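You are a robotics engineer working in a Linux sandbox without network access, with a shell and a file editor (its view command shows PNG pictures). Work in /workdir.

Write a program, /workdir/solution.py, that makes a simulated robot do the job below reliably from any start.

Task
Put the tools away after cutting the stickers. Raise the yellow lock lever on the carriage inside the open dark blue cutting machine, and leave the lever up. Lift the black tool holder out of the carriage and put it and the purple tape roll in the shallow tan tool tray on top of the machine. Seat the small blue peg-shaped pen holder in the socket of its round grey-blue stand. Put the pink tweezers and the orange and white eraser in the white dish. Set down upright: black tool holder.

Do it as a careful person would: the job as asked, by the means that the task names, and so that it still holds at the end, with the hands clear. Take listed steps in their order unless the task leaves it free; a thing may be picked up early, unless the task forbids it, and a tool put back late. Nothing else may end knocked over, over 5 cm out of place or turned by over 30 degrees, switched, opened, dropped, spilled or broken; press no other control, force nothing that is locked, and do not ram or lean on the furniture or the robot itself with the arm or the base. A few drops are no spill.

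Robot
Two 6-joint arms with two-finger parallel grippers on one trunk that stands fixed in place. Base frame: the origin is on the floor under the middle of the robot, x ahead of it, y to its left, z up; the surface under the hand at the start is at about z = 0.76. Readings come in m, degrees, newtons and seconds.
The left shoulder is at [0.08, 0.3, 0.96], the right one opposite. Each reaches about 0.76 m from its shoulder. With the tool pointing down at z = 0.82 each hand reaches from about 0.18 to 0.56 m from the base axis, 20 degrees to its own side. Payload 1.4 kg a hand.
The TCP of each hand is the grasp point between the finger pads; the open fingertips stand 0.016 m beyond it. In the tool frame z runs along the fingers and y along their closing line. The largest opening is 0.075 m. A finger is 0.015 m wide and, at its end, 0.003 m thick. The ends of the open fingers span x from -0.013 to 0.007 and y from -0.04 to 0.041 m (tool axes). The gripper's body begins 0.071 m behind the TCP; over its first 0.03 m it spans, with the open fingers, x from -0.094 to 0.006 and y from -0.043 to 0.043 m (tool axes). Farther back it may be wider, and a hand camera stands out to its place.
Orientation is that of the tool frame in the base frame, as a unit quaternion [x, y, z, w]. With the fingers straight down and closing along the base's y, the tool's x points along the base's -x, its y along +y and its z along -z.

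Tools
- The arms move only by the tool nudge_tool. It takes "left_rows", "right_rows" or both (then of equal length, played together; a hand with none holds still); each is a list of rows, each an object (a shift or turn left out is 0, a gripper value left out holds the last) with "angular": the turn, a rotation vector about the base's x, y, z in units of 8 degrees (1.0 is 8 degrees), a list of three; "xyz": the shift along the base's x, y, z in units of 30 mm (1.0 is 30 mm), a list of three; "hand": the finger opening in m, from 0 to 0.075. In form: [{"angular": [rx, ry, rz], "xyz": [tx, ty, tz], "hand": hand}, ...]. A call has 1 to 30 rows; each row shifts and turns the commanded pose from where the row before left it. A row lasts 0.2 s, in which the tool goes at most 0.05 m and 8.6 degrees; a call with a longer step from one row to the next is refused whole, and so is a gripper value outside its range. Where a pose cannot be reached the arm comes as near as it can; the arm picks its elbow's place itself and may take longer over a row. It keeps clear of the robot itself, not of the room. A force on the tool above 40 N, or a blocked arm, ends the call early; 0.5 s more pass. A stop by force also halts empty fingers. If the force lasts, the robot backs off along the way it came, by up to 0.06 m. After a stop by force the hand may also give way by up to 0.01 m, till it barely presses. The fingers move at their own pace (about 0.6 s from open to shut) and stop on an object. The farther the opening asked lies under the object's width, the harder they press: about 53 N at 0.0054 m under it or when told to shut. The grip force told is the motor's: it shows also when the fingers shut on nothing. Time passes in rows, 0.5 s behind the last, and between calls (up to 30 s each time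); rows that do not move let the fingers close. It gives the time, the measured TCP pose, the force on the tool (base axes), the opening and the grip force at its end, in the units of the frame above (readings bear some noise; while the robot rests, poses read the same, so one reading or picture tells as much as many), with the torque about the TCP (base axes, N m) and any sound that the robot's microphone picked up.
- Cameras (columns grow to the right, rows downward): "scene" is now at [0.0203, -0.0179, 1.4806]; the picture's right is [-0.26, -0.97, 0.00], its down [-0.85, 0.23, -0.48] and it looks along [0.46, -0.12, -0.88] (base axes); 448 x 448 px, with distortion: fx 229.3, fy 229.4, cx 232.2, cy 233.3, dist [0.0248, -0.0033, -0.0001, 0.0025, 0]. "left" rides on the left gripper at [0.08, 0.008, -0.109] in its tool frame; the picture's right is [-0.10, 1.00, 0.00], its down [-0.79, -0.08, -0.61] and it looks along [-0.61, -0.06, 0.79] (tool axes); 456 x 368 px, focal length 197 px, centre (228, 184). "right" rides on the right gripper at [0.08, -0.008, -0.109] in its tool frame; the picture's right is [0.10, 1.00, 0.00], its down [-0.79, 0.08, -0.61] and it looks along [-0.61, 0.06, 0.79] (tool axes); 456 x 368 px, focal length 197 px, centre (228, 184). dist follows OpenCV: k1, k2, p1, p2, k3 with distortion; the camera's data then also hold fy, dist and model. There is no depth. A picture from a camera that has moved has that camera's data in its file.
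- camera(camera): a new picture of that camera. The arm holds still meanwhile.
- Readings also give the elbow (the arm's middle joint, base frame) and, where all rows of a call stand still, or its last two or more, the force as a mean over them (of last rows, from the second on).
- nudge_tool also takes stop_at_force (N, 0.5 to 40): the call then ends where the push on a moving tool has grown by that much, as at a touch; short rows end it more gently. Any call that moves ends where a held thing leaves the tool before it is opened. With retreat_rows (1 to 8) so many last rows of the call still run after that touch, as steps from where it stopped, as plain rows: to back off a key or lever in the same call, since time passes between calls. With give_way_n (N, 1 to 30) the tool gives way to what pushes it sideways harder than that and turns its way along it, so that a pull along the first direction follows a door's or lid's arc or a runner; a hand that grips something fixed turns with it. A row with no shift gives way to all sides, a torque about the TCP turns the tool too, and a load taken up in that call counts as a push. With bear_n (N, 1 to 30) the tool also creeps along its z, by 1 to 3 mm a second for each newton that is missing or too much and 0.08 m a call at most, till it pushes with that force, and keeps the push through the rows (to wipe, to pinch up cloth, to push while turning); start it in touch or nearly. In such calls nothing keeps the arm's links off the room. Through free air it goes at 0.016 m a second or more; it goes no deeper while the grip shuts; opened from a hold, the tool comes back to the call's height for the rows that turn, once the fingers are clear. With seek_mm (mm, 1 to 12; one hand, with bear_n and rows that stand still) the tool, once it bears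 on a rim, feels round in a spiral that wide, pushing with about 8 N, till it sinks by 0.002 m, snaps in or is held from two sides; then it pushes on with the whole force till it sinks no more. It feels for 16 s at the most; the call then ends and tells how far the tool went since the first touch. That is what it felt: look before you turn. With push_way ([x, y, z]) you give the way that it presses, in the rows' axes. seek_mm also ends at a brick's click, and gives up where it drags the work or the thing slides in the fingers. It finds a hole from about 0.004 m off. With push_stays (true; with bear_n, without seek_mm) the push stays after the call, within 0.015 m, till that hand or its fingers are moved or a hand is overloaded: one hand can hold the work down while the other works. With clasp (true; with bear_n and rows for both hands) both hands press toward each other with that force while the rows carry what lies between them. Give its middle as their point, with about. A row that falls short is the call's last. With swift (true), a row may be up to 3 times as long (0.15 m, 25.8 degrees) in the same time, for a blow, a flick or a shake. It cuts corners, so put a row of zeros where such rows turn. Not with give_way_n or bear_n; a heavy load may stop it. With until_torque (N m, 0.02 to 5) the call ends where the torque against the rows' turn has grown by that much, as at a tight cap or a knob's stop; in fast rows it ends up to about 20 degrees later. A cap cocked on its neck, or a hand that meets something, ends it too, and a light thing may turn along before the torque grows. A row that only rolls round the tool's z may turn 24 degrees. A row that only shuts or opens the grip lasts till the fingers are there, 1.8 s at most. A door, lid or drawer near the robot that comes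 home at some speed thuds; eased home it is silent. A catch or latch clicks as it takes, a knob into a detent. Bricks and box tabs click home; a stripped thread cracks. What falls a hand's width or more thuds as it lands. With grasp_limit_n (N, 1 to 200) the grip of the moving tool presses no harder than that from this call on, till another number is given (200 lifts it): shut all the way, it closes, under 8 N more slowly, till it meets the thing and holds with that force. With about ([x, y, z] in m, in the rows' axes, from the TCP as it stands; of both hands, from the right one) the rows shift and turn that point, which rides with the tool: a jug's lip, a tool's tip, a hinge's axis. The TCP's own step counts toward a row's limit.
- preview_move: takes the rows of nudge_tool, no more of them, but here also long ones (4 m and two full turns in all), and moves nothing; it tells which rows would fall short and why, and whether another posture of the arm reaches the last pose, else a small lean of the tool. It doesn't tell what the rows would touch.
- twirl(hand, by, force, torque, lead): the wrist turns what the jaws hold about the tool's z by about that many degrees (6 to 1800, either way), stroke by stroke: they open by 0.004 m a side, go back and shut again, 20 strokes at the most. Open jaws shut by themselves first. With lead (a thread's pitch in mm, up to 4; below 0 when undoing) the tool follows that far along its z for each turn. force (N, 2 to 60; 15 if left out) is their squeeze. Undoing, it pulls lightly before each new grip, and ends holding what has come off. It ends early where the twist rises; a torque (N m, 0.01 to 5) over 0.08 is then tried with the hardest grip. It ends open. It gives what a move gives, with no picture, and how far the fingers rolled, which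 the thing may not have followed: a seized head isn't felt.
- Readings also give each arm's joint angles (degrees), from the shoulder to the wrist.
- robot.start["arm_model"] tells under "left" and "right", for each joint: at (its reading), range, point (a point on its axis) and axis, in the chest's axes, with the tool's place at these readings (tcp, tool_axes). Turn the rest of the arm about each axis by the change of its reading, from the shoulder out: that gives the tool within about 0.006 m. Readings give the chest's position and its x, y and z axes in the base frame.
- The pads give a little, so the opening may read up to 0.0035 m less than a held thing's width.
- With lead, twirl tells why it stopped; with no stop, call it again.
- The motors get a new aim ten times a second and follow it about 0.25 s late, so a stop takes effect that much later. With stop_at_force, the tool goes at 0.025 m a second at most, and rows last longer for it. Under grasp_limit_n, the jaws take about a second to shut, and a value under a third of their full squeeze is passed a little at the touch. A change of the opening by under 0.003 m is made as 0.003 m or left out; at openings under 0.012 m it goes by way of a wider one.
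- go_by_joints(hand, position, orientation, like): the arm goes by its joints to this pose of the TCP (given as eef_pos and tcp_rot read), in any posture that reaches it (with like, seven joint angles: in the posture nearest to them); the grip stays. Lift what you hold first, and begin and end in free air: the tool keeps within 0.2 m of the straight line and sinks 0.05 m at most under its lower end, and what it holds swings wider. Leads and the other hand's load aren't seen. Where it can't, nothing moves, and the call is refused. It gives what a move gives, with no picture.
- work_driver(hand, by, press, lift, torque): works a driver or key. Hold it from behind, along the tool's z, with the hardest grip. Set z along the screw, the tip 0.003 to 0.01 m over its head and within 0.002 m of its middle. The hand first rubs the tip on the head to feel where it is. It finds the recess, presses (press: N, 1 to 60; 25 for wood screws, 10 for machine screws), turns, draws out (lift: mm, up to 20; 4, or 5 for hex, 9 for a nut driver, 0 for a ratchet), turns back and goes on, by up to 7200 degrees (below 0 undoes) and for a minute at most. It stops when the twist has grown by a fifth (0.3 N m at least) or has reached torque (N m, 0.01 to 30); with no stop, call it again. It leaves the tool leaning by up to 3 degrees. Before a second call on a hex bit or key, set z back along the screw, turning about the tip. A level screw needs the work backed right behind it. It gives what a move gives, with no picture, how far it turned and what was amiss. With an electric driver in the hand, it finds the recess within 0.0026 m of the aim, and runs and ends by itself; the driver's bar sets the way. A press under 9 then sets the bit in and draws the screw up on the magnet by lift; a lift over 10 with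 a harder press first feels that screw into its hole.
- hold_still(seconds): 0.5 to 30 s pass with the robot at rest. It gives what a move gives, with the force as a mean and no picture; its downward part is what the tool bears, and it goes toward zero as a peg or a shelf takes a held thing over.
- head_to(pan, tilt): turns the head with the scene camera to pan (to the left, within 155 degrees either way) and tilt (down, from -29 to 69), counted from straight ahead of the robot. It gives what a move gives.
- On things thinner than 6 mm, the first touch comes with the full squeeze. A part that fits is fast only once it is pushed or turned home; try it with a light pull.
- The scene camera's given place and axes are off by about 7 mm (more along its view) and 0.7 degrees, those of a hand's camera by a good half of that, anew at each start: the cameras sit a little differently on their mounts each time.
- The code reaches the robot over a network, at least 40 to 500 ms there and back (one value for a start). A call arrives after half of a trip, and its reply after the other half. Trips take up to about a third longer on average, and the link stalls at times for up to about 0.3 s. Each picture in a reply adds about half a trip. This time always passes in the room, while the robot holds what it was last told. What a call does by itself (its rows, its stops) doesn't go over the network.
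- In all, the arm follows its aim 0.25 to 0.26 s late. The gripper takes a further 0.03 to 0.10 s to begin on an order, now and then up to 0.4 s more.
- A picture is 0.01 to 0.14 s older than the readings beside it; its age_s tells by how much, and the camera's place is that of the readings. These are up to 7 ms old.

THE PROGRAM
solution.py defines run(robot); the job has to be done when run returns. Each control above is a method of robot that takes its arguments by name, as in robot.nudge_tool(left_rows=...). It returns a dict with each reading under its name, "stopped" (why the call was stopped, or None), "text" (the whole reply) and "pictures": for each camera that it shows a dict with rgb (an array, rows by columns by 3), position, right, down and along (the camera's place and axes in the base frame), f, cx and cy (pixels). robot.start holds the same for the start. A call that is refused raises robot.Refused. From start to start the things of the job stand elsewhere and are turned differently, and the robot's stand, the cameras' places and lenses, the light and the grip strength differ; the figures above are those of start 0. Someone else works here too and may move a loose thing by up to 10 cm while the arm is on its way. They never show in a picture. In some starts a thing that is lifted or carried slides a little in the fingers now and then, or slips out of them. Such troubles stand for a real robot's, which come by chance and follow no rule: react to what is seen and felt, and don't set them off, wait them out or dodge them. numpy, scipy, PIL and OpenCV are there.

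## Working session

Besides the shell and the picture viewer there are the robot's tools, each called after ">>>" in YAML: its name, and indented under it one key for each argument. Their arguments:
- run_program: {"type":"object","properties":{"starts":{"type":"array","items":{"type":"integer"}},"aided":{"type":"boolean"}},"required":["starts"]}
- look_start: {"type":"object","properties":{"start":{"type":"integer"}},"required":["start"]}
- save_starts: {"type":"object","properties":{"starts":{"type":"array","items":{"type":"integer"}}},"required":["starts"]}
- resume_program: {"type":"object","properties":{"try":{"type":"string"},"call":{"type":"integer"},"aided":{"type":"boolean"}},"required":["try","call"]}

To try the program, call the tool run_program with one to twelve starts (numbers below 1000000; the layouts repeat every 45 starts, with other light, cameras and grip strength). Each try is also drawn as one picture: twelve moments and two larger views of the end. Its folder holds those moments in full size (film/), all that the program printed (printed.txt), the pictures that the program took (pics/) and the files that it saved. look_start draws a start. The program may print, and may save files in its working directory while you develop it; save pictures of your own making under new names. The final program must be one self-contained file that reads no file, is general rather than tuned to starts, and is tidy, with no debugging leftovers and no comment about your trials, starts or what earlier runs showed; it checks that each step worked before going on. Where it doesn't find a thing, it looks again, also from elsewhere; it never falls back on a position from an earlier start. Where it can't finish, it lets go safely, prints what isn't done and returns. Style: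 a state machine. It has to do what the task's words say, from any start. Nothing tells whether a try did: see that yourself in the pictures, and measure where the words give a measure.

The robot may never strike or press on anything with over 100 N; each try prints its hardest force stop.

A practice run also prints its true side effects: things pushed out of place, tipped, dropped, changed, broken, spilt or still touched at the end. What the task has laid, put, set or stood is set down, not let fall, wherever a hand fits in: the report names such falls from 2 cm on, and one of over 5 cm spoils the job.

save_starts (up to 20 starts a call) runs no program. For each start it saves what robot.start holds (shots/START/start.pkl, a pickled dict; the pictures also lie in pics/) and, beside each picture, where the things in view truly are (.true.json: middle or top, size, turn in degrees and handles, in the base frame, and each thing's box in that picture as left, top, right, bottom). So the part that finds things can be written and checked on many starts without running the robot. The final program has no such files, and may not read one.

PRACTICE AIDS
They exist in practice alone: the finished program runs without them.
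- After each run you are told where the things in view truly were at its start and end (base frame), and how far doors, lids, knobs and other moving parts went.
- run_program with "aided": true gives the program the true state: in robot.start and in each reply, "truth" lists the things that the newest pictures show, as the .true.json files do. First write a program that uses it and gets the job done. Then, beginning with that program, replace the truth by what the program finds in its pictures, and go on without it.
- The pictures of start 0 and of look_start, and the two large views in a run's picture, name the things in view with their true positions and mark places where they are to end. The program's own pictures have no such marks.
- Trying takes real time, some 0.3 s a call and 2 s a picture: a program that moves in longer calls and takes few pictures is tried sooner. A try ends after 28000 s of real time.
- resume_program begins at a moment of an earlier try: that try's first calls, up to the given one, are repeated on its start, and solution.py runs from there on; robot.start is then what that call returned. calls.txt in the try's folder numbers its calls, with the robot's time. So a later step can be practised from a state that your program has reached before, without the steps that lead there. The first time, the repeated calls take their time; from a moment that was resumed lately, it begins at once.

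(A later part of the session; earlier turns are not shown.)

```bash
cd /workdir; ls; wc -l src/*.py dev/*.py; cat src/p1_geometry.py src/p2_pictures.py
```

```text
dev
pics
runs
shots
solution.py
src
start0
view
   84 src/p1_geometry.py
  231 src/p2_pictures.py
   91 src/p3_models.py
  221 src/p4_arm.py
  131 src/p5_things.py
   42 dev/arm.py
   51 dev/ba.py
   81 dev/ba2.py
   25 dev/core.py
   14 dev/data.py
   19 dev/grip.py
   41 dev/grip2.py
   25 dev/harness.py
   54 dev/hough.py
   21 dev/jan.py
   34 dev/kin.py
   19 dev/lib.py
  149 dev/mach.py
   19 dev/mont.py
   24 dev/ortho.py
   13 dev/reach.py
   52 dev/sfm.py
   10 dev/t1.py
   27 dev/t10.py
   23 dev/t11.py
   19 dev/t2.py
   32 dev/t3.py
   15 dev/t4.py
   18 dev/t5.py
   16 dev/t6.py
   12 dev/t7.py
   10 dev/t8.py
   42 dev/t9.py
   14 dev/tab.py
   12 dev/truth.py
   46 dev/vis.py
 1737 total
import cv2
import numpy as np
from scipy.ndimage import gaussian_filter1d
from scipy.spatial.transform import Rotation

MM = 1e-3
DEG = np.pi / 180
UP = np.array([0.0, 0.0, 1.0])


# ---------------------------------------------------------------- geometry
# Poses are 4 x 4 matrices, twists are (turn, shift); both may come in batches.

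def unit(vector):
    vector = np.asarray(vector, float)
    return vector / (np.linalg.norm(vector, axis=-1, keepdims=True) + 1e-12)


def turn(vector):
    vector = np.asarray(vector, float)
    return Rotation.from_rotvec(vector.reshape(-1, 3).copy()).as_matrix().reshape(vector.shape + (3,))


def frame(rotation=np.eye(3), origin=np.zeros(3)):
    batch = np.broadcast_shapes(np.shape(rotation)[:-2], np.shape(origin)[:-1])
    pose = np.zeros(batch + (4, 4))
    pose[..., :3, :3], pose[..., :3, 3], pose[..., 3, 3] = rotation, origin, 1
    return pose


def times(matrix, vector):
    return np.einsum("...ij,...j->...i", matrix, vector)


def inverse(pose):
    back = np.swapaxes(pose[..., :3, :3], -1, -2)
    return frame(back, -times(back, pose[..., :3, 3]))


def apply(pose, points):
    return times(pose[..., :3, :3], np.asarray(points, float)) + pose[..., :3, 3]


def moved(pose, shift):
    return frame(pose[..., :3, :3], pose[..., :3, 3] + shift)


def twisted(pose, twist, pivot=None):
    """The pose turned about the pivot (by default its own origin), then shifted."""
    pivot = pose[..., :3, 3] if pivot is None else pivot
    rotation = turn(twist[..., :3])
    return frame(rotation, pivot - times(rotation, pivot) + twist[..., 3:]) @ pose


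def twist_between(start, end):
    rotation = end[..., :3, :3] @ np.swapaxes(start[..., :3, :3], -1, -2)
    vector = Rotation.from_matrix(rotation.reshape(-1, 3, 3)).as_rotvec()
    return np.concatenate([vector.reshape(rotation.shape[:-1]), end[..., :3, 3] - start[..., :3, 3]], -1)


def doubt_of(angle, length):
    """The covariance of a twist, from its spread in degrees and mm (one value or three each)."""
    return np.diag(np.r_[np.ones(3) * angle * DEG, np.ones(3) * length * MM] ** 2 + 1e-14)


def yawed(heading):
    return turn(np.multiply.outer(heading, UP) * DEG)


def aim(heading, lean):
    """Tool axes: the fingers swing from straight down toward the heading (degrees)."""
    return yawed(heading) @ turn(np.multiply.outer(lean, [0, -DEG, 0])) @ np.diag([-1.0, 1.0, -1.0])


def cuboid(xs, ys, zs):
    """The corners of a box, from its extents in mm."""
    return np.array([(x, y, z) for x in xs for y in ys for z in zs]) * MM


def lathe(*rings):
    """Points round a convex turned part, from (radius, height) pairs in mm."""
    angles = np.arange(0, 360, 10) * DEG
    return np.concatenate([np.c_[r * np.cos(angles), r * np.sin(angles), angles * 0 + z]
                           for r, z in rings]) * MM


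# ---------------------------------------------------------------- pictures

def colour_cast(rgb):
    """The camera's gain in each colour, from the bright grey parts of a picture."""
    pixels = np.asarray(rgb, float).reshape(-1, 3) + 1
    light = pixels.mean(1)
    grey = (pixels.max(1) < 250) & (np.ptp(pixels, axis=1) < 0.25 * light)
    if grey.sum() < 500:
        return np.ones(3)
    grey &= light >= np.percentile(light[grey], 60)
    return np.median(pixels[grey] / light[grey, None], axis=0)


def sample(image, pixels):
    flat = pixels.reshape(-1, 2).astype(np.float32)
    grid = np.r_[flat, np.zeros((1024 - len(flat) % 1024, 2), np.float32)].reshape(-1, 1024, 2)
    values = cv2.remap(image, grid, None, cv2.INTER_LINEAR, borderMode=cv2.BORDER_REPLICATE)
    depth = image.shape[2:]
    return values.reshape(-1, *depth)[:len(flat)].reshape(pixels.shape[:-1] + depth)


class Picture:
    """A picture as three layers (light, red - green, blue - green), with its camera."""

    def __init__(self, shot, cast):
        rgb = (np.asarray(shot["rgb"]) / cast).astype(np.float32)
        self.layers = np.dstack([rgb.mean(2), rgb[..., 0] - rgb[..., 1], rgb[..., 2] - rgb[..., 1]])
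        axes = Rotation.from_matrix(np.c_[shot["right"], shot["down"], shot["along"]])
        self.pose = frame(axes.as_matrix(), shot["position"])
        self.focal = np.array([shot["f"], shot.get("fy", shot["f"])])
        self.centre = np.array([shot["cx"], shot["cy"]]) - 0.5
        self.distortion = np.array(shot.get("dist", np.zeros(5)), float)
        self.blind = np.zeros(rgb.shape[:2], bool)

    def pixels(self, points, camera):
        """Where points fall, given the camera's pose in their frame; far off if behind it."""
        local = (points - camera[:3, 3]) @ camera[:3, :3]
        flat = np.clip(local[..., :2] / np.maximum(local[..., 2:], 1e-4), -3, 3)
        if self.distortion.any():
            k1, k2, p1, p2, k3 = self.distortion
            x, y = np.moveaxis(np.clip(flat, -1.6, 1.6), -1, 0)
            r = x * x + y * y
            radial = 1 + r * (k1 + r * (k2 + r * k3))
            flat = np.stack([x * radial + 2 * p1 * x * y + p2 * (r + 2 * x * x),
                             y * radial + 2 * p2 * x * y + p1 * (r + 2 * y * y)], -1)
        return flat * self.focal + self.centre

    def hits(self, pixel, height):
        """Where the ray through a pixel meets a level plane."""
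        flat = cv2.undistortPoints(np.float64([[(pixel - self.centre) / self.focal]]), np.eye(3), self.distortion)
        ray = self.pose[:3, :3] @ np.r_[flat.ravel(), 1]
        distance = (height - self.pose[2, 3]) / (ray[2] or 1e-9)
        return self.pose[:3, 3] + ray * (distance if distance > 0 else 1e3)

    def shows(self, pixels, border=3):
        size = np.array(self.blind.shape[::-1])
        inside = ((pixels > border) & (pixels < size - 1 - border)).all(-1)
        index = np.where(inside[..., None], pixels + 0.5, 0).astype(int)
        return inside & ~self.blind[index[..., 1], index[..., 0]]

    def covered(self, parts, camera, margin=0, window=np.s_[0:, 0:]):
        """The pixels (of a window) that convex parts cover."""
        mask = np.zeros(self.blind[window].shape, np.uint8)
        for part in parts:
            part = part[apply(inverse(camera), part)[:, 2] > 0.01]
            if len(part) > 2:
                pixels = self.pixels(part, camera) - [window[1].start, window[0].start]
                cv2.fillConvexPoly(mask, cv2.convexHull(np.round(pixels * 8).astype(np.int32)), 1, shift=3)
        return cv2.dilate(mask, np.ones((2 * margin + 1,) * 2, np.uint8)) > 0


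class Edges:
    """Straight edges of a body, each with the contrast expected across it.

    A row holds both ends in mm, the contrast in the three layers, and 1 for a
    thin line or 0 for a step. The blocks are boxes that may hide the edges.
    """

    def __init__(self, rows, blocks=()):
        rows = np.array(rows, float)
        self.start, self.end = rows[:, :3] * MM, rows[:, 3:6] * MM
        self.contrast, self.thin = rows[:, 6:9], rows[:, 9] > 0
        self.blocks = np.reshape(blocks, (-1, 2, 3)) * MM

    def samples(self, picture, camera, gap):
        """Visible points about a gap (pixels) apart: edge numbers, places, normals in the picture."""
        points = np.linspace(self.start, self.end, 120, axis=1)
        pixels = picture.pixels(points, camera)
        steps = np.gradient(pixels, axis=1)
        keep = picture.shows(pixels, 4)
        run = np.cumsum(np.linalg.norm(steps, axis=2) * keep, axis=1)
        keep &= np.diff((run / gap + 0.5).astype(int), axis=1, prepend=0) > 0
        edge, place = np.nonzero(keep)
        rays = points[edge, place] - camera[:3, 3]
        bounds = (self.blocks[:, :, None] - camera[:3, 3]) / np.where(rays == 0, 1e-9, rays)
        enter, leave = bounds.min(1).max(-1), bounds.max(1).min(-1)
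        hidden = (enter < leave) & (leave > 0) & ((1 - enter) * np.linalg.norm(rays, axis=1) > 4 * MM)
        edge, place = edge[~hidden.any(0)], place[~hidden.any(0)]
        normals = unit(steps[edge, place])[:, ::-1] * [-1, 1]
        return edge, points[edge, place], normals, self.contrast[edge], self.thin[edge]


class Outline:
    """The outline of a thing made of convex parts, with its contrast to what lies behind."""

    def __init__(self, parts, contrast):
        self.parts, self.contrast = parts, np.array(contrast, float)

    def samples(self, picture, camera, gap):
        found, hulls = [], []
        for number, part in enumerate(self.parts):
            pixels = picture.pixels(part, camera).astype(np.float32)
            ring = cv2.convexHull(pixels, returnPoints=False)[:, 0]
            hulls.append(pixels[ring])
            ring = np.r_[ring, ring[0]]
            steps = np.diff(pixels[ring], axis=0)
            run = np.r_[0, np.cumsum(np.linalg.norm(steps, axis=1))]
            for length in np.arange(gap / 4, run[-1], max(gap / 2, run[-1] / 50)):
                i = np.searchsorted(run, length) - 1
                share = (length - run[i]) / (run[i + 1] - run[i])
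                point = part[ring[i]] + share * (part[ring[i + 1]] - part[ring[i]])
                found.append((number, *point, -steps[i, 1], steps[i, 0]))
        found = np.reshape(found, (-1, 6))
        pixels = picture.pixels(found[:, 1:4], camera)
        keep = picture.shows(pixels)
        for number, hull in enumerate(hulls):
            depth = np.array([cv2.pointPolygonTest(hull, tuple(p), True) for p in pixels])
            keep &= (found[:, 0] == number) | (depth < -0.7)
        found = found[keep]
        sector = (np.arctan2(found[:, 5], found[:, 4]) / (45 * DEG) + 4).astype(int)
        return (sector, found[:, 1:4], unit(found[:, 4:]), np.tile(self.contrast, (len(found), 1)),
                np.zeros(len(found), bool))


def contrast_profiles(picture, pixels, normals, thin, reach):
    """The contrast in each layer, and the brightness, at half-pixel steps across edges."""
    offsets = np.arange(-reach - 4, reach + 4.01, 0.5)
    along = np.linspace(-2, 2, 5)[:, None] * (normals[:, ::-1] * [1, -1])[:, None, None]
    grid = pixels[:, None, None] + offsets[:, None, None] * normals[:, None, None] + along
    profile = sample(picture.layers, grid).mean(2)
    step = 4.5 * gaussian_filter1d(profile, 1.8, axis=1, order=1)
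    line = -14 * gaussian_filter1d(profile, 2.6, axis=1, order=2, truncate=6)
    light = gaussian_filter1d(profile[..., 0], 5, axis=1) + 15
    return offsets, np.where(thin[:, None, None], line, step), light


def find_edges(body, picture, camera, reach):
    """Searches across the body's edges for the contrast that they should have."""
    edge, points, normals, contrast, thin = body.samples(picture, camera, 7)
    pixels = picture.pixels(points, camera)
    if not len(edge):
        return edge, points, pixels, normals, thin
    offsets, profile, light = contrast_profiles(picture, pixels, normals, thin, reach)
    response = np.einsum("nok,nk->no", profile, contrast) / (contrast ** 2).sum(1)[:, None]
    before, peak, after = response[:, :-2], response[:, 1:-1], response[:, 2:]
    offsets, strength = offsets[1:-1], peak / light[:, 1:-1]
    fits = (peak > before) & (peak >= after) & (strength > 0.35) & (abs(offsets) <= reach)
    merit = fits * np.minimum(strength, 1) * np.exp(-0.5 * (offsets / reach) ** 2)
    exact = offsets + 0.25 * (before - after) / np.minimum(before - 2 * peak + after, -1e-6)
    best = np.arange(len(edge)), merit.argmax(1)
    return edge, points, pixels + exact[best][:, None] * normals, normals, fits[best]


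class Match:
    """A camera pose in a body's frame, refined until the body's edges lie on the picture's.

    The pose is sought as a twist from the guess about the pivot; doubt is that
    twist's covariance. The score is the share of the visible edges that was found.
    """

    def __init__(self, body, picture, guess, doubt, pivot, twist=np.zeros(6), reaches=(5, 3, 2, 2)):
        self.twist, self.score, self.count = twist, 0.0, 0
        self.camera = twisted(guess, twist, pivot)
        trust = np.linalg.inv(doubt)
        for reach in reaches:
            edge, points, seen, normals, found = find_edges(body, picture, self.camera, reach)
            if found.sum() < 8:
                return
            edge, points, seen, normals = edge[found], points[found], seen[found], normals[found]

            def misses(trial):
                return ((picture.pixels(points, twisted(guess, trial, pivot)) - seen) * normals).sum(1)

            for _ in range(3):
                miss = misses(self.twist)
                slope = np.array([misses(self.twist + d) - miss for d in np.eye(6) * 1e-5]).T / 1e-5
                weight = 1 / (0.4 ** 2 * (1 + np.bincount(edge)[edge] / 8) * (1 + (4 * miss / reach) ** 2))
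                self.information = slope.T @ (weight[:, None] * slope)
                self.twist = self.twist - np.linalg.solve(self.information + trust,
                                                          slope.T @ (weight * miss) + trust @ self.twist)
            self.camera = twisted(guess, self.twist, pivot)
        self.count = int((abs(misses(self.twist)) < 1.2).sum())
        self.score = self.count / len(found)


def rough_twists(body, picture, guess, doubt, pivot):
    """A few distinct twists that lay the edges roughly right, by a shrinking random search."""
    edge, points, normals, contrast, thin = body.samples(picture, guess, 14)
    if len(edge) < 8:
        return []
    random = np.random.default_rng(0)
    scale = np.linalg.cholesky(doubt).T
    weight = np.bincount(edge)[edge] ** -0.5
    contrast = contrast / (contrast ** 2).sum(1)[:, None]
    trials = np.r_[np.zeros((1, 6)), random.normal(size=(3000, 6))]
    for blur, step in ((2.5, 0.3), (1.8, 0.15), (1.2, 0.07), (1.0, 0)):
        twists = trials @ scale
        turned = np.einsum("kji,knj->kni", turn(twists[:, :3]), points - pivot - twists[:, None, 3:])
        pixels = picture.pixels(turned + pivot, guess)
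        layers = cv2.GaussianBlur(picture.layers, (0, 0), blur)
        before, on, after = (sample(layers, pixels + s * (1.3 * blur + 0.5) * normals) for s in (-1, 0, 1))
        seen = np.where(thin[:, None], (2 * on - before - after) * 0.8 * blur, (after - before) * 1.1)
        response = (seen * contrast).sum(2) / ((before + on + after)[..., 0] / 3 + 15)
        merit = (np.clip(response, -0.3, 0.9) * picture.shows(pixels)) @ weight / weight.sum()
        trials = trials[np.argsort(0.003 * (trials ** 2).sum(1) - merit)]
        if step:
            trials = np.r_[trials[:60], np.repeat(trials[:60], 20, 0) + step * random.normal(size=(1200, 6))]
    distinct = []
    for trial in trials[:400]:
        if len(distinct) < 4 and all(abs(trial - other).max() > 0.4 for other in distinct):
            distinct.append(trial)
    return [trial @ scale for trial in distinct]


def search(body, picture, guess, doubt, pivot):
    """The best match of a body that may lie many pixels from where it is expected."""
    twists = rough_twists(body, picture, guess, doubt, pivot) or [np.zeros(6)]
    return max((Match(body, picture, guess, doubt, pivot, twist) for twist in twists),
               key=lambda match: match.score * match.count)
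```

```bash
cd /workdir; cat src/p3_models.py src/p4_arm.py
```

```text
# ---------------------------------------------------------------- the machine and the hand
# All places are in the machine's frame: x into the machine from the axis of the
# carriage's sleeve, y to the left from its middle, z up from the floor.

TABLE = 0.76
COVER_TOP = 0.7955
TRAY_FLOOR = 0.886
SLEEVE = np.array([0.0, 0.010, 0.804])
LEVER_PIVOT = np.array([0.013, -0.0045, 0.0])
LEVER_OPEN = 75

MACHINE = Edges([
    (-65.6, 225, 795.7, -65.6, -225, 795.7, 0.87, -0.08, 0.19, 0),        # cover, hinge side
    (-202.7, 208, 795, -202.7, -208, 795, 0.79, 0.19, -0.34, 1),          # cover, orange strip
    (-195, 229.1, 795.5, -78, 229.1, 795.5, 0.3, -0.14, 0.21, 0),         # cover, ends
    (-78, -228.8, 795.5, -195, -228.8, 795.5, 0.3, -0.14, 0.21, 0),
    (-181, 173.2, 795.8, -79, 173.2, 795.8, 0.53, 0, -0.03, 1),           # cover, white lines
    (-181, -172.7, 795.8, -79, -172.7, 795.8, 0.53, 0, -0.03, 1),
    (-42.7, 215, 792, -42.7, -215, 792, -0.94, 0.03, -0.04, 0),           # bed
    (28.4, 150, 805.2, 28.4, -150, 805.2, 1.09, -0.02, 0.02, 1),          # feed rod
    (13.3, 210, 876, 13.3, -210, 876, -0.55, 0.04, -0.13, 0),             # housing, lip
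    (22.8, 210, 893.2, 22.8, -20, 893.2, -0.79, 0.04, -0.09, 0),          # housing, top
    (14.1, 230.8, 806, 14.1, 230.8, 872, -0.43, -0.09, 0.14, 0),          # side panels
    (14.1, -229.9, 872, 14.1, -229.9, 806, -0.62, -0.09, 0.17, 0),
    (22, 231.6, 894, 112, 231.6, 894, -0.32, -0.09, 0.18, 0),
    (107.5, 192, 887, 107.5, 8, 887, 0.65, 0.12, -0.17, 0),               # tray, back
    (-29, 182, 801.7, -29, 222, 801.7, 0.6, -0.02, 0.02, 0),              # mat guides
    (-29, -222, 801.7, -29, -182, 801.7, 0.6, -0.02, 0.02, 0),
    (23.3, -45, 905.2, 23.3, -215, 905.2, -0.82, 0.04, -0.07, 0),         # control panel
], blocks=[
    (-13, -12, 800, 13, 24, 853), (17, -16, 818, 36, 35, 866), (17, -228, 879, 34, 228, 891),
    (-29, 233, 760, 120, 266, 891), (-29, -266, 760, 120, -233, 891), (-54, 233, 760, 0, 266, 834),
    (-54, -266, 760, 0, -233, 834), (27, -222, 897, 116, -32, 904),
])


def finger_edges(opening):
    """The outline of both fingers in the tool frame, as the hand's camera sees it."""
    rows = []
    for start, end, contrast in (((-42.4, 1.7, -25.4), (-10.9, -0.2, 9.6), -1),
                                 ((7.2, 18.1, -40.8), (6.6, 4.5, -5.9), 1),
                                 ((6.8, 4.5, 0.6), (6.9, 1.6, 14.4), 1)):
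        start, end = np.array([start, end]) + [0, opening / MM / 2, 0]
        rows.append((*start, *end, contrast, 0, 0, 0))
        rows.append((*end * [1, -1, 1], *start * [1, -1, 1], contrast, 0, 0, 0))
    return Edges(rows)


def hand_parts(opening):
    """The gripper's body and its two fingers as convex parts in the tool frame."""
    sections = (((-10, 7), (0, 2), [16]), ((-22, 7), (0, 5), [-4]),
                ((-52, 7), (0, 20), [-42]), ((-70, 7), (0, 24), [-70]))
    finger = np.concatenate([cuboid(*section) for section in sections]) + [0, opening / 2, 0]
    return [cuboid((-94, 8), (-47, 47), (-85, -69)), finger, finger * [1, -1, 1]]


def top_view(picture, camera, height, xs, ys):
    """The picture laid on a level plane: its layers, and where they are valid."""
    pixels = picture.pixels(np.stack([*np.meshgrid(xs, ys, indexing="ij"),
                                      np.full((len(xs), len(ys)), height)], -1), camera)
    return sample(cv2.GaussianBlur(picture.layers, (0, 0), 0.7), pixels), picture.shows(pixels, 0)


def tints(layers):
    """Light, and the red and blue tints relative to it."""
    light = layers[..., 0]
    return light, layers[..., 1] / (light + 10), layers[..., 2] / (light + 10)


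def find_machine(picture):
    """The robot's base in the machine's frame, found by the blue cover; None if it isn't seen."""
    grid = np.arange(-1.1, 1.1, 0.01)
    candidates = []
    for heading in range(-90, 91, 3):
        base = frame(yawed(-heading))
        layers, valid = top_view(picture, base @ picture.pose, COVER_TOP, grid, grid)
        light, red, blue = tints(layers)
        cover = (valid & (blue > 0.1) & (red < 0.02) & (light > 25)).astype(np.float32)
        merit = cv2.blur(cover, (45, 13)) * 2.5 - cv2.blur(cover, (51, 19)) * 2.5 * 0.9
        row, column = np.unravel_index(merit.argmax(), merit.shape)
        candidates.append((merit.max(), heading, moved(base, [-0.134 - grid[row], -grid[column], 0])))
    middle = np.array([-0.08, 0.0, 0.82])
    for _, _, base in sorted(candidates, reverse=True)[:4]:
        match = search(MACHINE, picture, base @ picture.pose, doubt_of((1, 1, 2.5), 12), middle)
        if match.score > 0.5 and match.count > 60:
            base = match.camera @ inverse(picture.pose)
            level = yawed(np.arctan2(base[1, 0], base[0, 0]) / DEG)
            return frame(level, (middle - level @ apply(inverse(base), middle)) * [1, 1, 0])
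    return None


# ---------------------------------------------------------------- the arms

class Setback(Exception):
    """A step did not go as planned."""


class Arm:
    """One arm, steered by where its hand truly is in the machine's frame.

    The joint readings are off by some degrees. A Kalman filter learns those errors
    from the hand camera's views of the machine: six joint offsets, a twist of the
    hand, a shift of the shoulder, and six joint plays that fade as the arm moves on.
    """

    JOINTS = [0, 1, 3, 4, 5, 6]
    FRICTION = np.array([0.22, 0.9, 0.6, 0.5, 0.3, 0.35]) * DEG
    LASTING = np.r_[np.array([0.8, 0.4, 0.4, 2.2, 1.6, 2.6, 0.25, 0.25, 0.25]) * DEG,
                    np.array([0.7, 0.7, 0.7, 12, 12, 3]) * MM]
    PLAY = np.array([0.16, 0.1, 0.15, 0.15, 0.2, 0.15]) * DEG

    def __init__(self, robot, side):
        self.robot, self.side = robot, side
        self.sign = 1 if side == "left" else -1
        model = robot.start["arm_model"][side]
        self.chest = frame(np.array(robot.start["chest axes"]).T, robot.start["chest position"])
        self.zero = np.radians(model["at"])[self.JOINTS]
        self.limits = np.radians(model["range"])[self.JOINTS].T
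        self.axes = unit(model["axis"])[self.JOINTS]
        self.hubs = np.array(model["point"])[self.JOINTS]
        self.tool = frame(Rotation.from_matrix(np.array(model["tool_axes"]).T).as_matrix(), model["tcp"])
        self.base = np.eye(4)
        self.errors = np.zeros(21)
        self.doubt = np.diag(np.r_[self.LASTING, self.PLAY] ** 2)
        self.lag = np.array([-self.FRICTION, self.FRICTION])
        self.take_readings(robot.start)
        self.command = self.seen_at = self.angles
        self.mount = inverse(self.read_pose) @ Picture(robot.start["pictures"][side], 1).pose
        self.cast = np.ones(3)

    # kinematics

    def chain(self, angles, base):
        """The tool's pose by the readings, its twist for each joint, and the joints' places."""
        pose, axes, hubs = frame(origin=np.zeros(angles.shape[:-1] + (3,))) @ base @ self.chest, [], []
        rotations = turn(self.axes * (angles - self.zero)[..., None])
        links = frame(rotations, self.hubs - times(rotations, self.hubs))
        for joint in range(6):
            axes.append(times(pose[..., :3, :3], self.axes[joint]))
            hubs.append(apply(pose, self.hubs[joint]))
            pose = pose @ links[..., joint, :, :]
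        pose, axes, hubs = pose @ self.tool, np.stack(axes, -2), np.stack(hubs, -2)
        swing = np.cross(axes, pose[..., None, :3, 3] - hubs)
        return pose, np.swapaxes(np.concatenate([axes, swing], -1), -1, -2), hubs

    def as_read(self, angles):
        return self.chain(angles, np.eye(4))[:2]

    def as_true(self, angles):
        """The tool's estimated true pose, its twist for each joint, and for each error."""
        pose, jacobian, hubs = self.chain(angles, self.base)
        effect = np.zeros(angles.shape[:-1] + (6, 21))
        effect[..., :6] = jacobian
        effect[..., :3, 6:9] = effect[..., 3:, 9:12] = pose[..., :3, :3]
        effect[..., 3:, 12:15] = np.eye(3)
        effect[..., 15:] = jacobian * self.fading(angles)[..., None, None]
        overhang = apply(pose, [-0.03, 0, -0.125])[..., None, :] - hubs[..., 3:5, :]
        sag = 0.12 * np.einsum("...ij,...ji->...j", jacobian[..., :3, 3:5], np.cross(UP, overhang))
        return twisted(pose, effect @ self.errors + times(jacobian[..., 3:5], sag)), jacobian, effect

    def fading(self, angles):
        return np.exp(-np.linalg.norm(angles - self.seen_at, axis=-1) / (25 * DEG))

    def solve(self, poses, start=None, model=None, margin=2 * DEG):
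        """Joint angles for poses, and whether they reach them."""
        angles = np.broadcast_to(self.angles if start is None else start, poses.shape[:-2] + (6,))
        weight = np.array([0.2, 0.2, 0.2, 1, 1, 1])
        for _ in range(25):
            pose, jacobian = (model or self.as_true)(angles)[:2]
            miss, jacobian = twist_between(pose, poses) * weight, jacobian * weight[:, None]
            if abs(miss).max() < 1e-5:
                break
            back = np.swapaxes(jacobian, -1, -2)
            step = times(back, np.linalg.solve(jacobian @ back + 1e-4 * np.eye(6), miss[..., None])[..., 0])
            step /= np.maximum(1, abs(step).max(-1, keepdims=True) / 0.4)
            angles = np.clip(angles + step, self.limits[0] + margin, self.limits[1] - margin)
        return angles, np.linalg.norm(miss, axis=-1) < 0.5 * MM

    @property
    def pose(self):
        return self.as_true(self.angles)[0]

    def take_readings(self, reply):
        side = self.side
        rotation = Rotation.from_quat(reply[side + "_tcp_rot"]).as_matrix()
        self.read_pose = frame(rotation, reply[side + "_eef_pos"])
        read = np.radians(reply[side + "_joint angles"])[self.JOINTS]
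        self.angles = self.solve(self.read_pose, read, self.as_read, -5 * DEG)[0]
        self.opening = reply[side + "_gripper_width"]

    # seeing

    def picture(self):
        picture = Picture(self.robot.camera(camera=self.side)["pictures"][self.side], self.cast)
        picture.blind = picture.covered(hand_parts(self.opening), self.mount, 3)
        return picture

    def calibrate_camera(self):
        """Finds the camera's place on the hand from the open fingers against a light background."""
        shot = self.robot.camera(camera=self.side)["pictures"][self.side]
        self.cast = colour_cast(shot["rgb"])
        match = search(finger_edges(self.opening), Picture(shot, self.cast), self.mount,
                       doubt_of(0.3, 4), self.mount[:3, 3])
        if match.score > 0.8:
            self.mount = match.camera
        return match.score > 0.8

    def take_bearings(self, picture):
        """Corrects the hand's pose by the machine's edges in the picture; tells if they were found."""
        keep = np.r_[np.ones(15), np.full(6, self.fading(self.angles))]
        self.errors, self.seen_at = self.errors * keep, self.angles
        self.doubt = self.doubt * np.outer(keep, keep) + np.diag(
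            np.r_[0.03 * self.LASTING, self.PLAY * np.sqrt(1.1 - keep[15:] ** 2)] ** 2)
        pose, _, effect = self.as_true(self.angles)
        doubt = effect @ self.doubt @ effect.T
        match = Match(MACHINE, picture, pose @ self.mount, doubt, pose[:3, 3])
        if match.score < 0.8 or np.trace(doubt[:3, :3]) > DEG ** 2:
            match = search(MACHINE, picture, pose @ self.mount, doubt * 1.5, pose[:3, 3])
        self.last_match = match
        if match.score < 0.6 or match.count < 25:
            return False
        gain = self.doubt @ effect.T @ np.linalg.inv(doubt)
        left = np.linalg.inv(np.linalg.inv(doubt) + match.information)
        self.errors = self.errors + gain @ match.twist
        self.doubt = self.doubt - gain @ (doubt - left) @ gain.T
        return True

    def look(self):
        """A picture with the camera's true pose in the machine's frame."""
        picture = self.picture()
        picture.sure = self.take_bearings(picture)
        picture.pose = self.pose @ self.mount
        return picture

    # moving

    def nudge(self, rows, **options):
        reply = self.robot.nudge_tool(**{self.side + "_rows": rows}, **options)
        self.take_readings(reply)
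        if reply["stopped"]:
            self.command = self.angles
            raise Setback(f"the {self.side} arm was stopped: {reply['stopped']}")
        return reply

    def follow(self, path, learn=True):
        """Goes through joint angles, one a row, leading each joint by what its friction takes."""
        joints = np.arange(6)
        lead, anchor, commands = self.command - self.angles, self.angles, [self.command]
        for angles in path:
            moving, way = abs(angles - anchor) > 0.08 * DEG, (angles > anchor).astype(int)
            lead = np.where(moving, self.lag[way, joints], np.clip(lead, *(0.8 * self.lag)))
            anchor = np.where(moving, angles, anchor)
            commands.append(anchor + lead)
        poses, rows = self.as_read(np.array(commands))[0], []
        for step in twist_between(poses[:-1], poses[1:]):
            parts = 1 + int(max(np.linalg.norm(step[:3]) / (8.3 * DEG), np.linalg.norm(step[3:]) / 0.048))
            rows += [{"angular": (step[:3] / parts / (8 * DEG)).tolist(),
                      "xyz": (step[3:] / parts / 0.03).tolist()}] * parts
        start = self.angles
        for first in range(0, len(rows), 30):
            self.nudge(rows[first:first + 30])
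        self.command = commands[-1]
        if learn:
            way = (lead > self.lag.mean(0)).astype(int)
            behind = self.command - self.angles - self.lag[way, joints]
            sliding = (abs(self.angles - start) > 0.15 * DEG) & (abs(lead - self.lag[way, joints]) < 1e-9)
            self.lag[way, joints] += 0.5 * sliding * np.clip(behind, -self.FRICTION / 2, self.FRICTION / 2)

    def glide(self, *poses, speed=0.08, learn=True):
        """Goes along straight lines through poses, easing in and out."""
        corners = np.array([self.pose, *poses])
        steps = twist_between(corners[:-1], corners[1:])
        lengths = np.maximum(np.linalg.norm(steps[:, 3:], axis=1), 0.2 * np.linalg.norm(steps[:, :3], axis=1))
        run = np.r_[0, np.cumsum(lengths + 1e-9)]
        place = np.interp(eased(run[-1] / speed) * run[-1], run, np.arange(len(run)))
        leg = np.minimum(place.astype(int), len(steps) - 1)
        path, reached = self.solve(twisted(corners[leg], steps[leg] * (place - leg)[:, None]))
        if not reached.all():
            raise Setback(f"the {self.side} arm can't reach there")
        self.follow(path, learn)

    def settle(self, pose, tolerance=1 * MM):
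        """Corrects the last millimetres in free air."""
        for _ in range(3):
            if np.linalg.norm(pose[:3, 3] - self.pose[:3, 3]) > tolerance:
                self.glide(pose, speed=0.02)

    def swing(self, *postures):
        """Goes through joint angles at an even pace."""
        corners = np.array([self.angles, *postures])
        pace = np.array([3.0, 3.0, 2.5, 1.6, 1.6, 1.6])
        run = np.r_[0, np.cumsum((abs(np.diff(corners, axis=0)) * pace).max(1) + 1e-9)]
        times_of = eased(run[-1] * 1.2) * run[-1]
        self.follow(np.array([np.interp(times_of, run, column) for column in corners.T]).T)

    def relax(self):
        """Takes all lead out of the command, so that the hand stays put when contact changes."""
        step = twist_between(*self.as_read(np.array([self.command, self.angles]))[0])
        self.command = self.angles
        self.nudge([{"angular": (step[:3] / (16 * DEG)).tolist(), "xyz": (step[3:] / 0.06).tolist()}] * 2)

    def fingers(self, opening, force=200):
        self.nudge([{"hand": float(opening)}, {}], grasp_limit_n=force)


def eased(seconds):
    """The share of a move that is done after each row."""
    count = int(np.ceil(seconds * 1.3 / 0.2)) + 1
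    speed = np.minimum(1, np.minimum(np.arange(count) + 1, (count - np.arange(count)) * 0.6) / max(1, count / 4))
    return np.cumsum(speed) / speed.sum()
```

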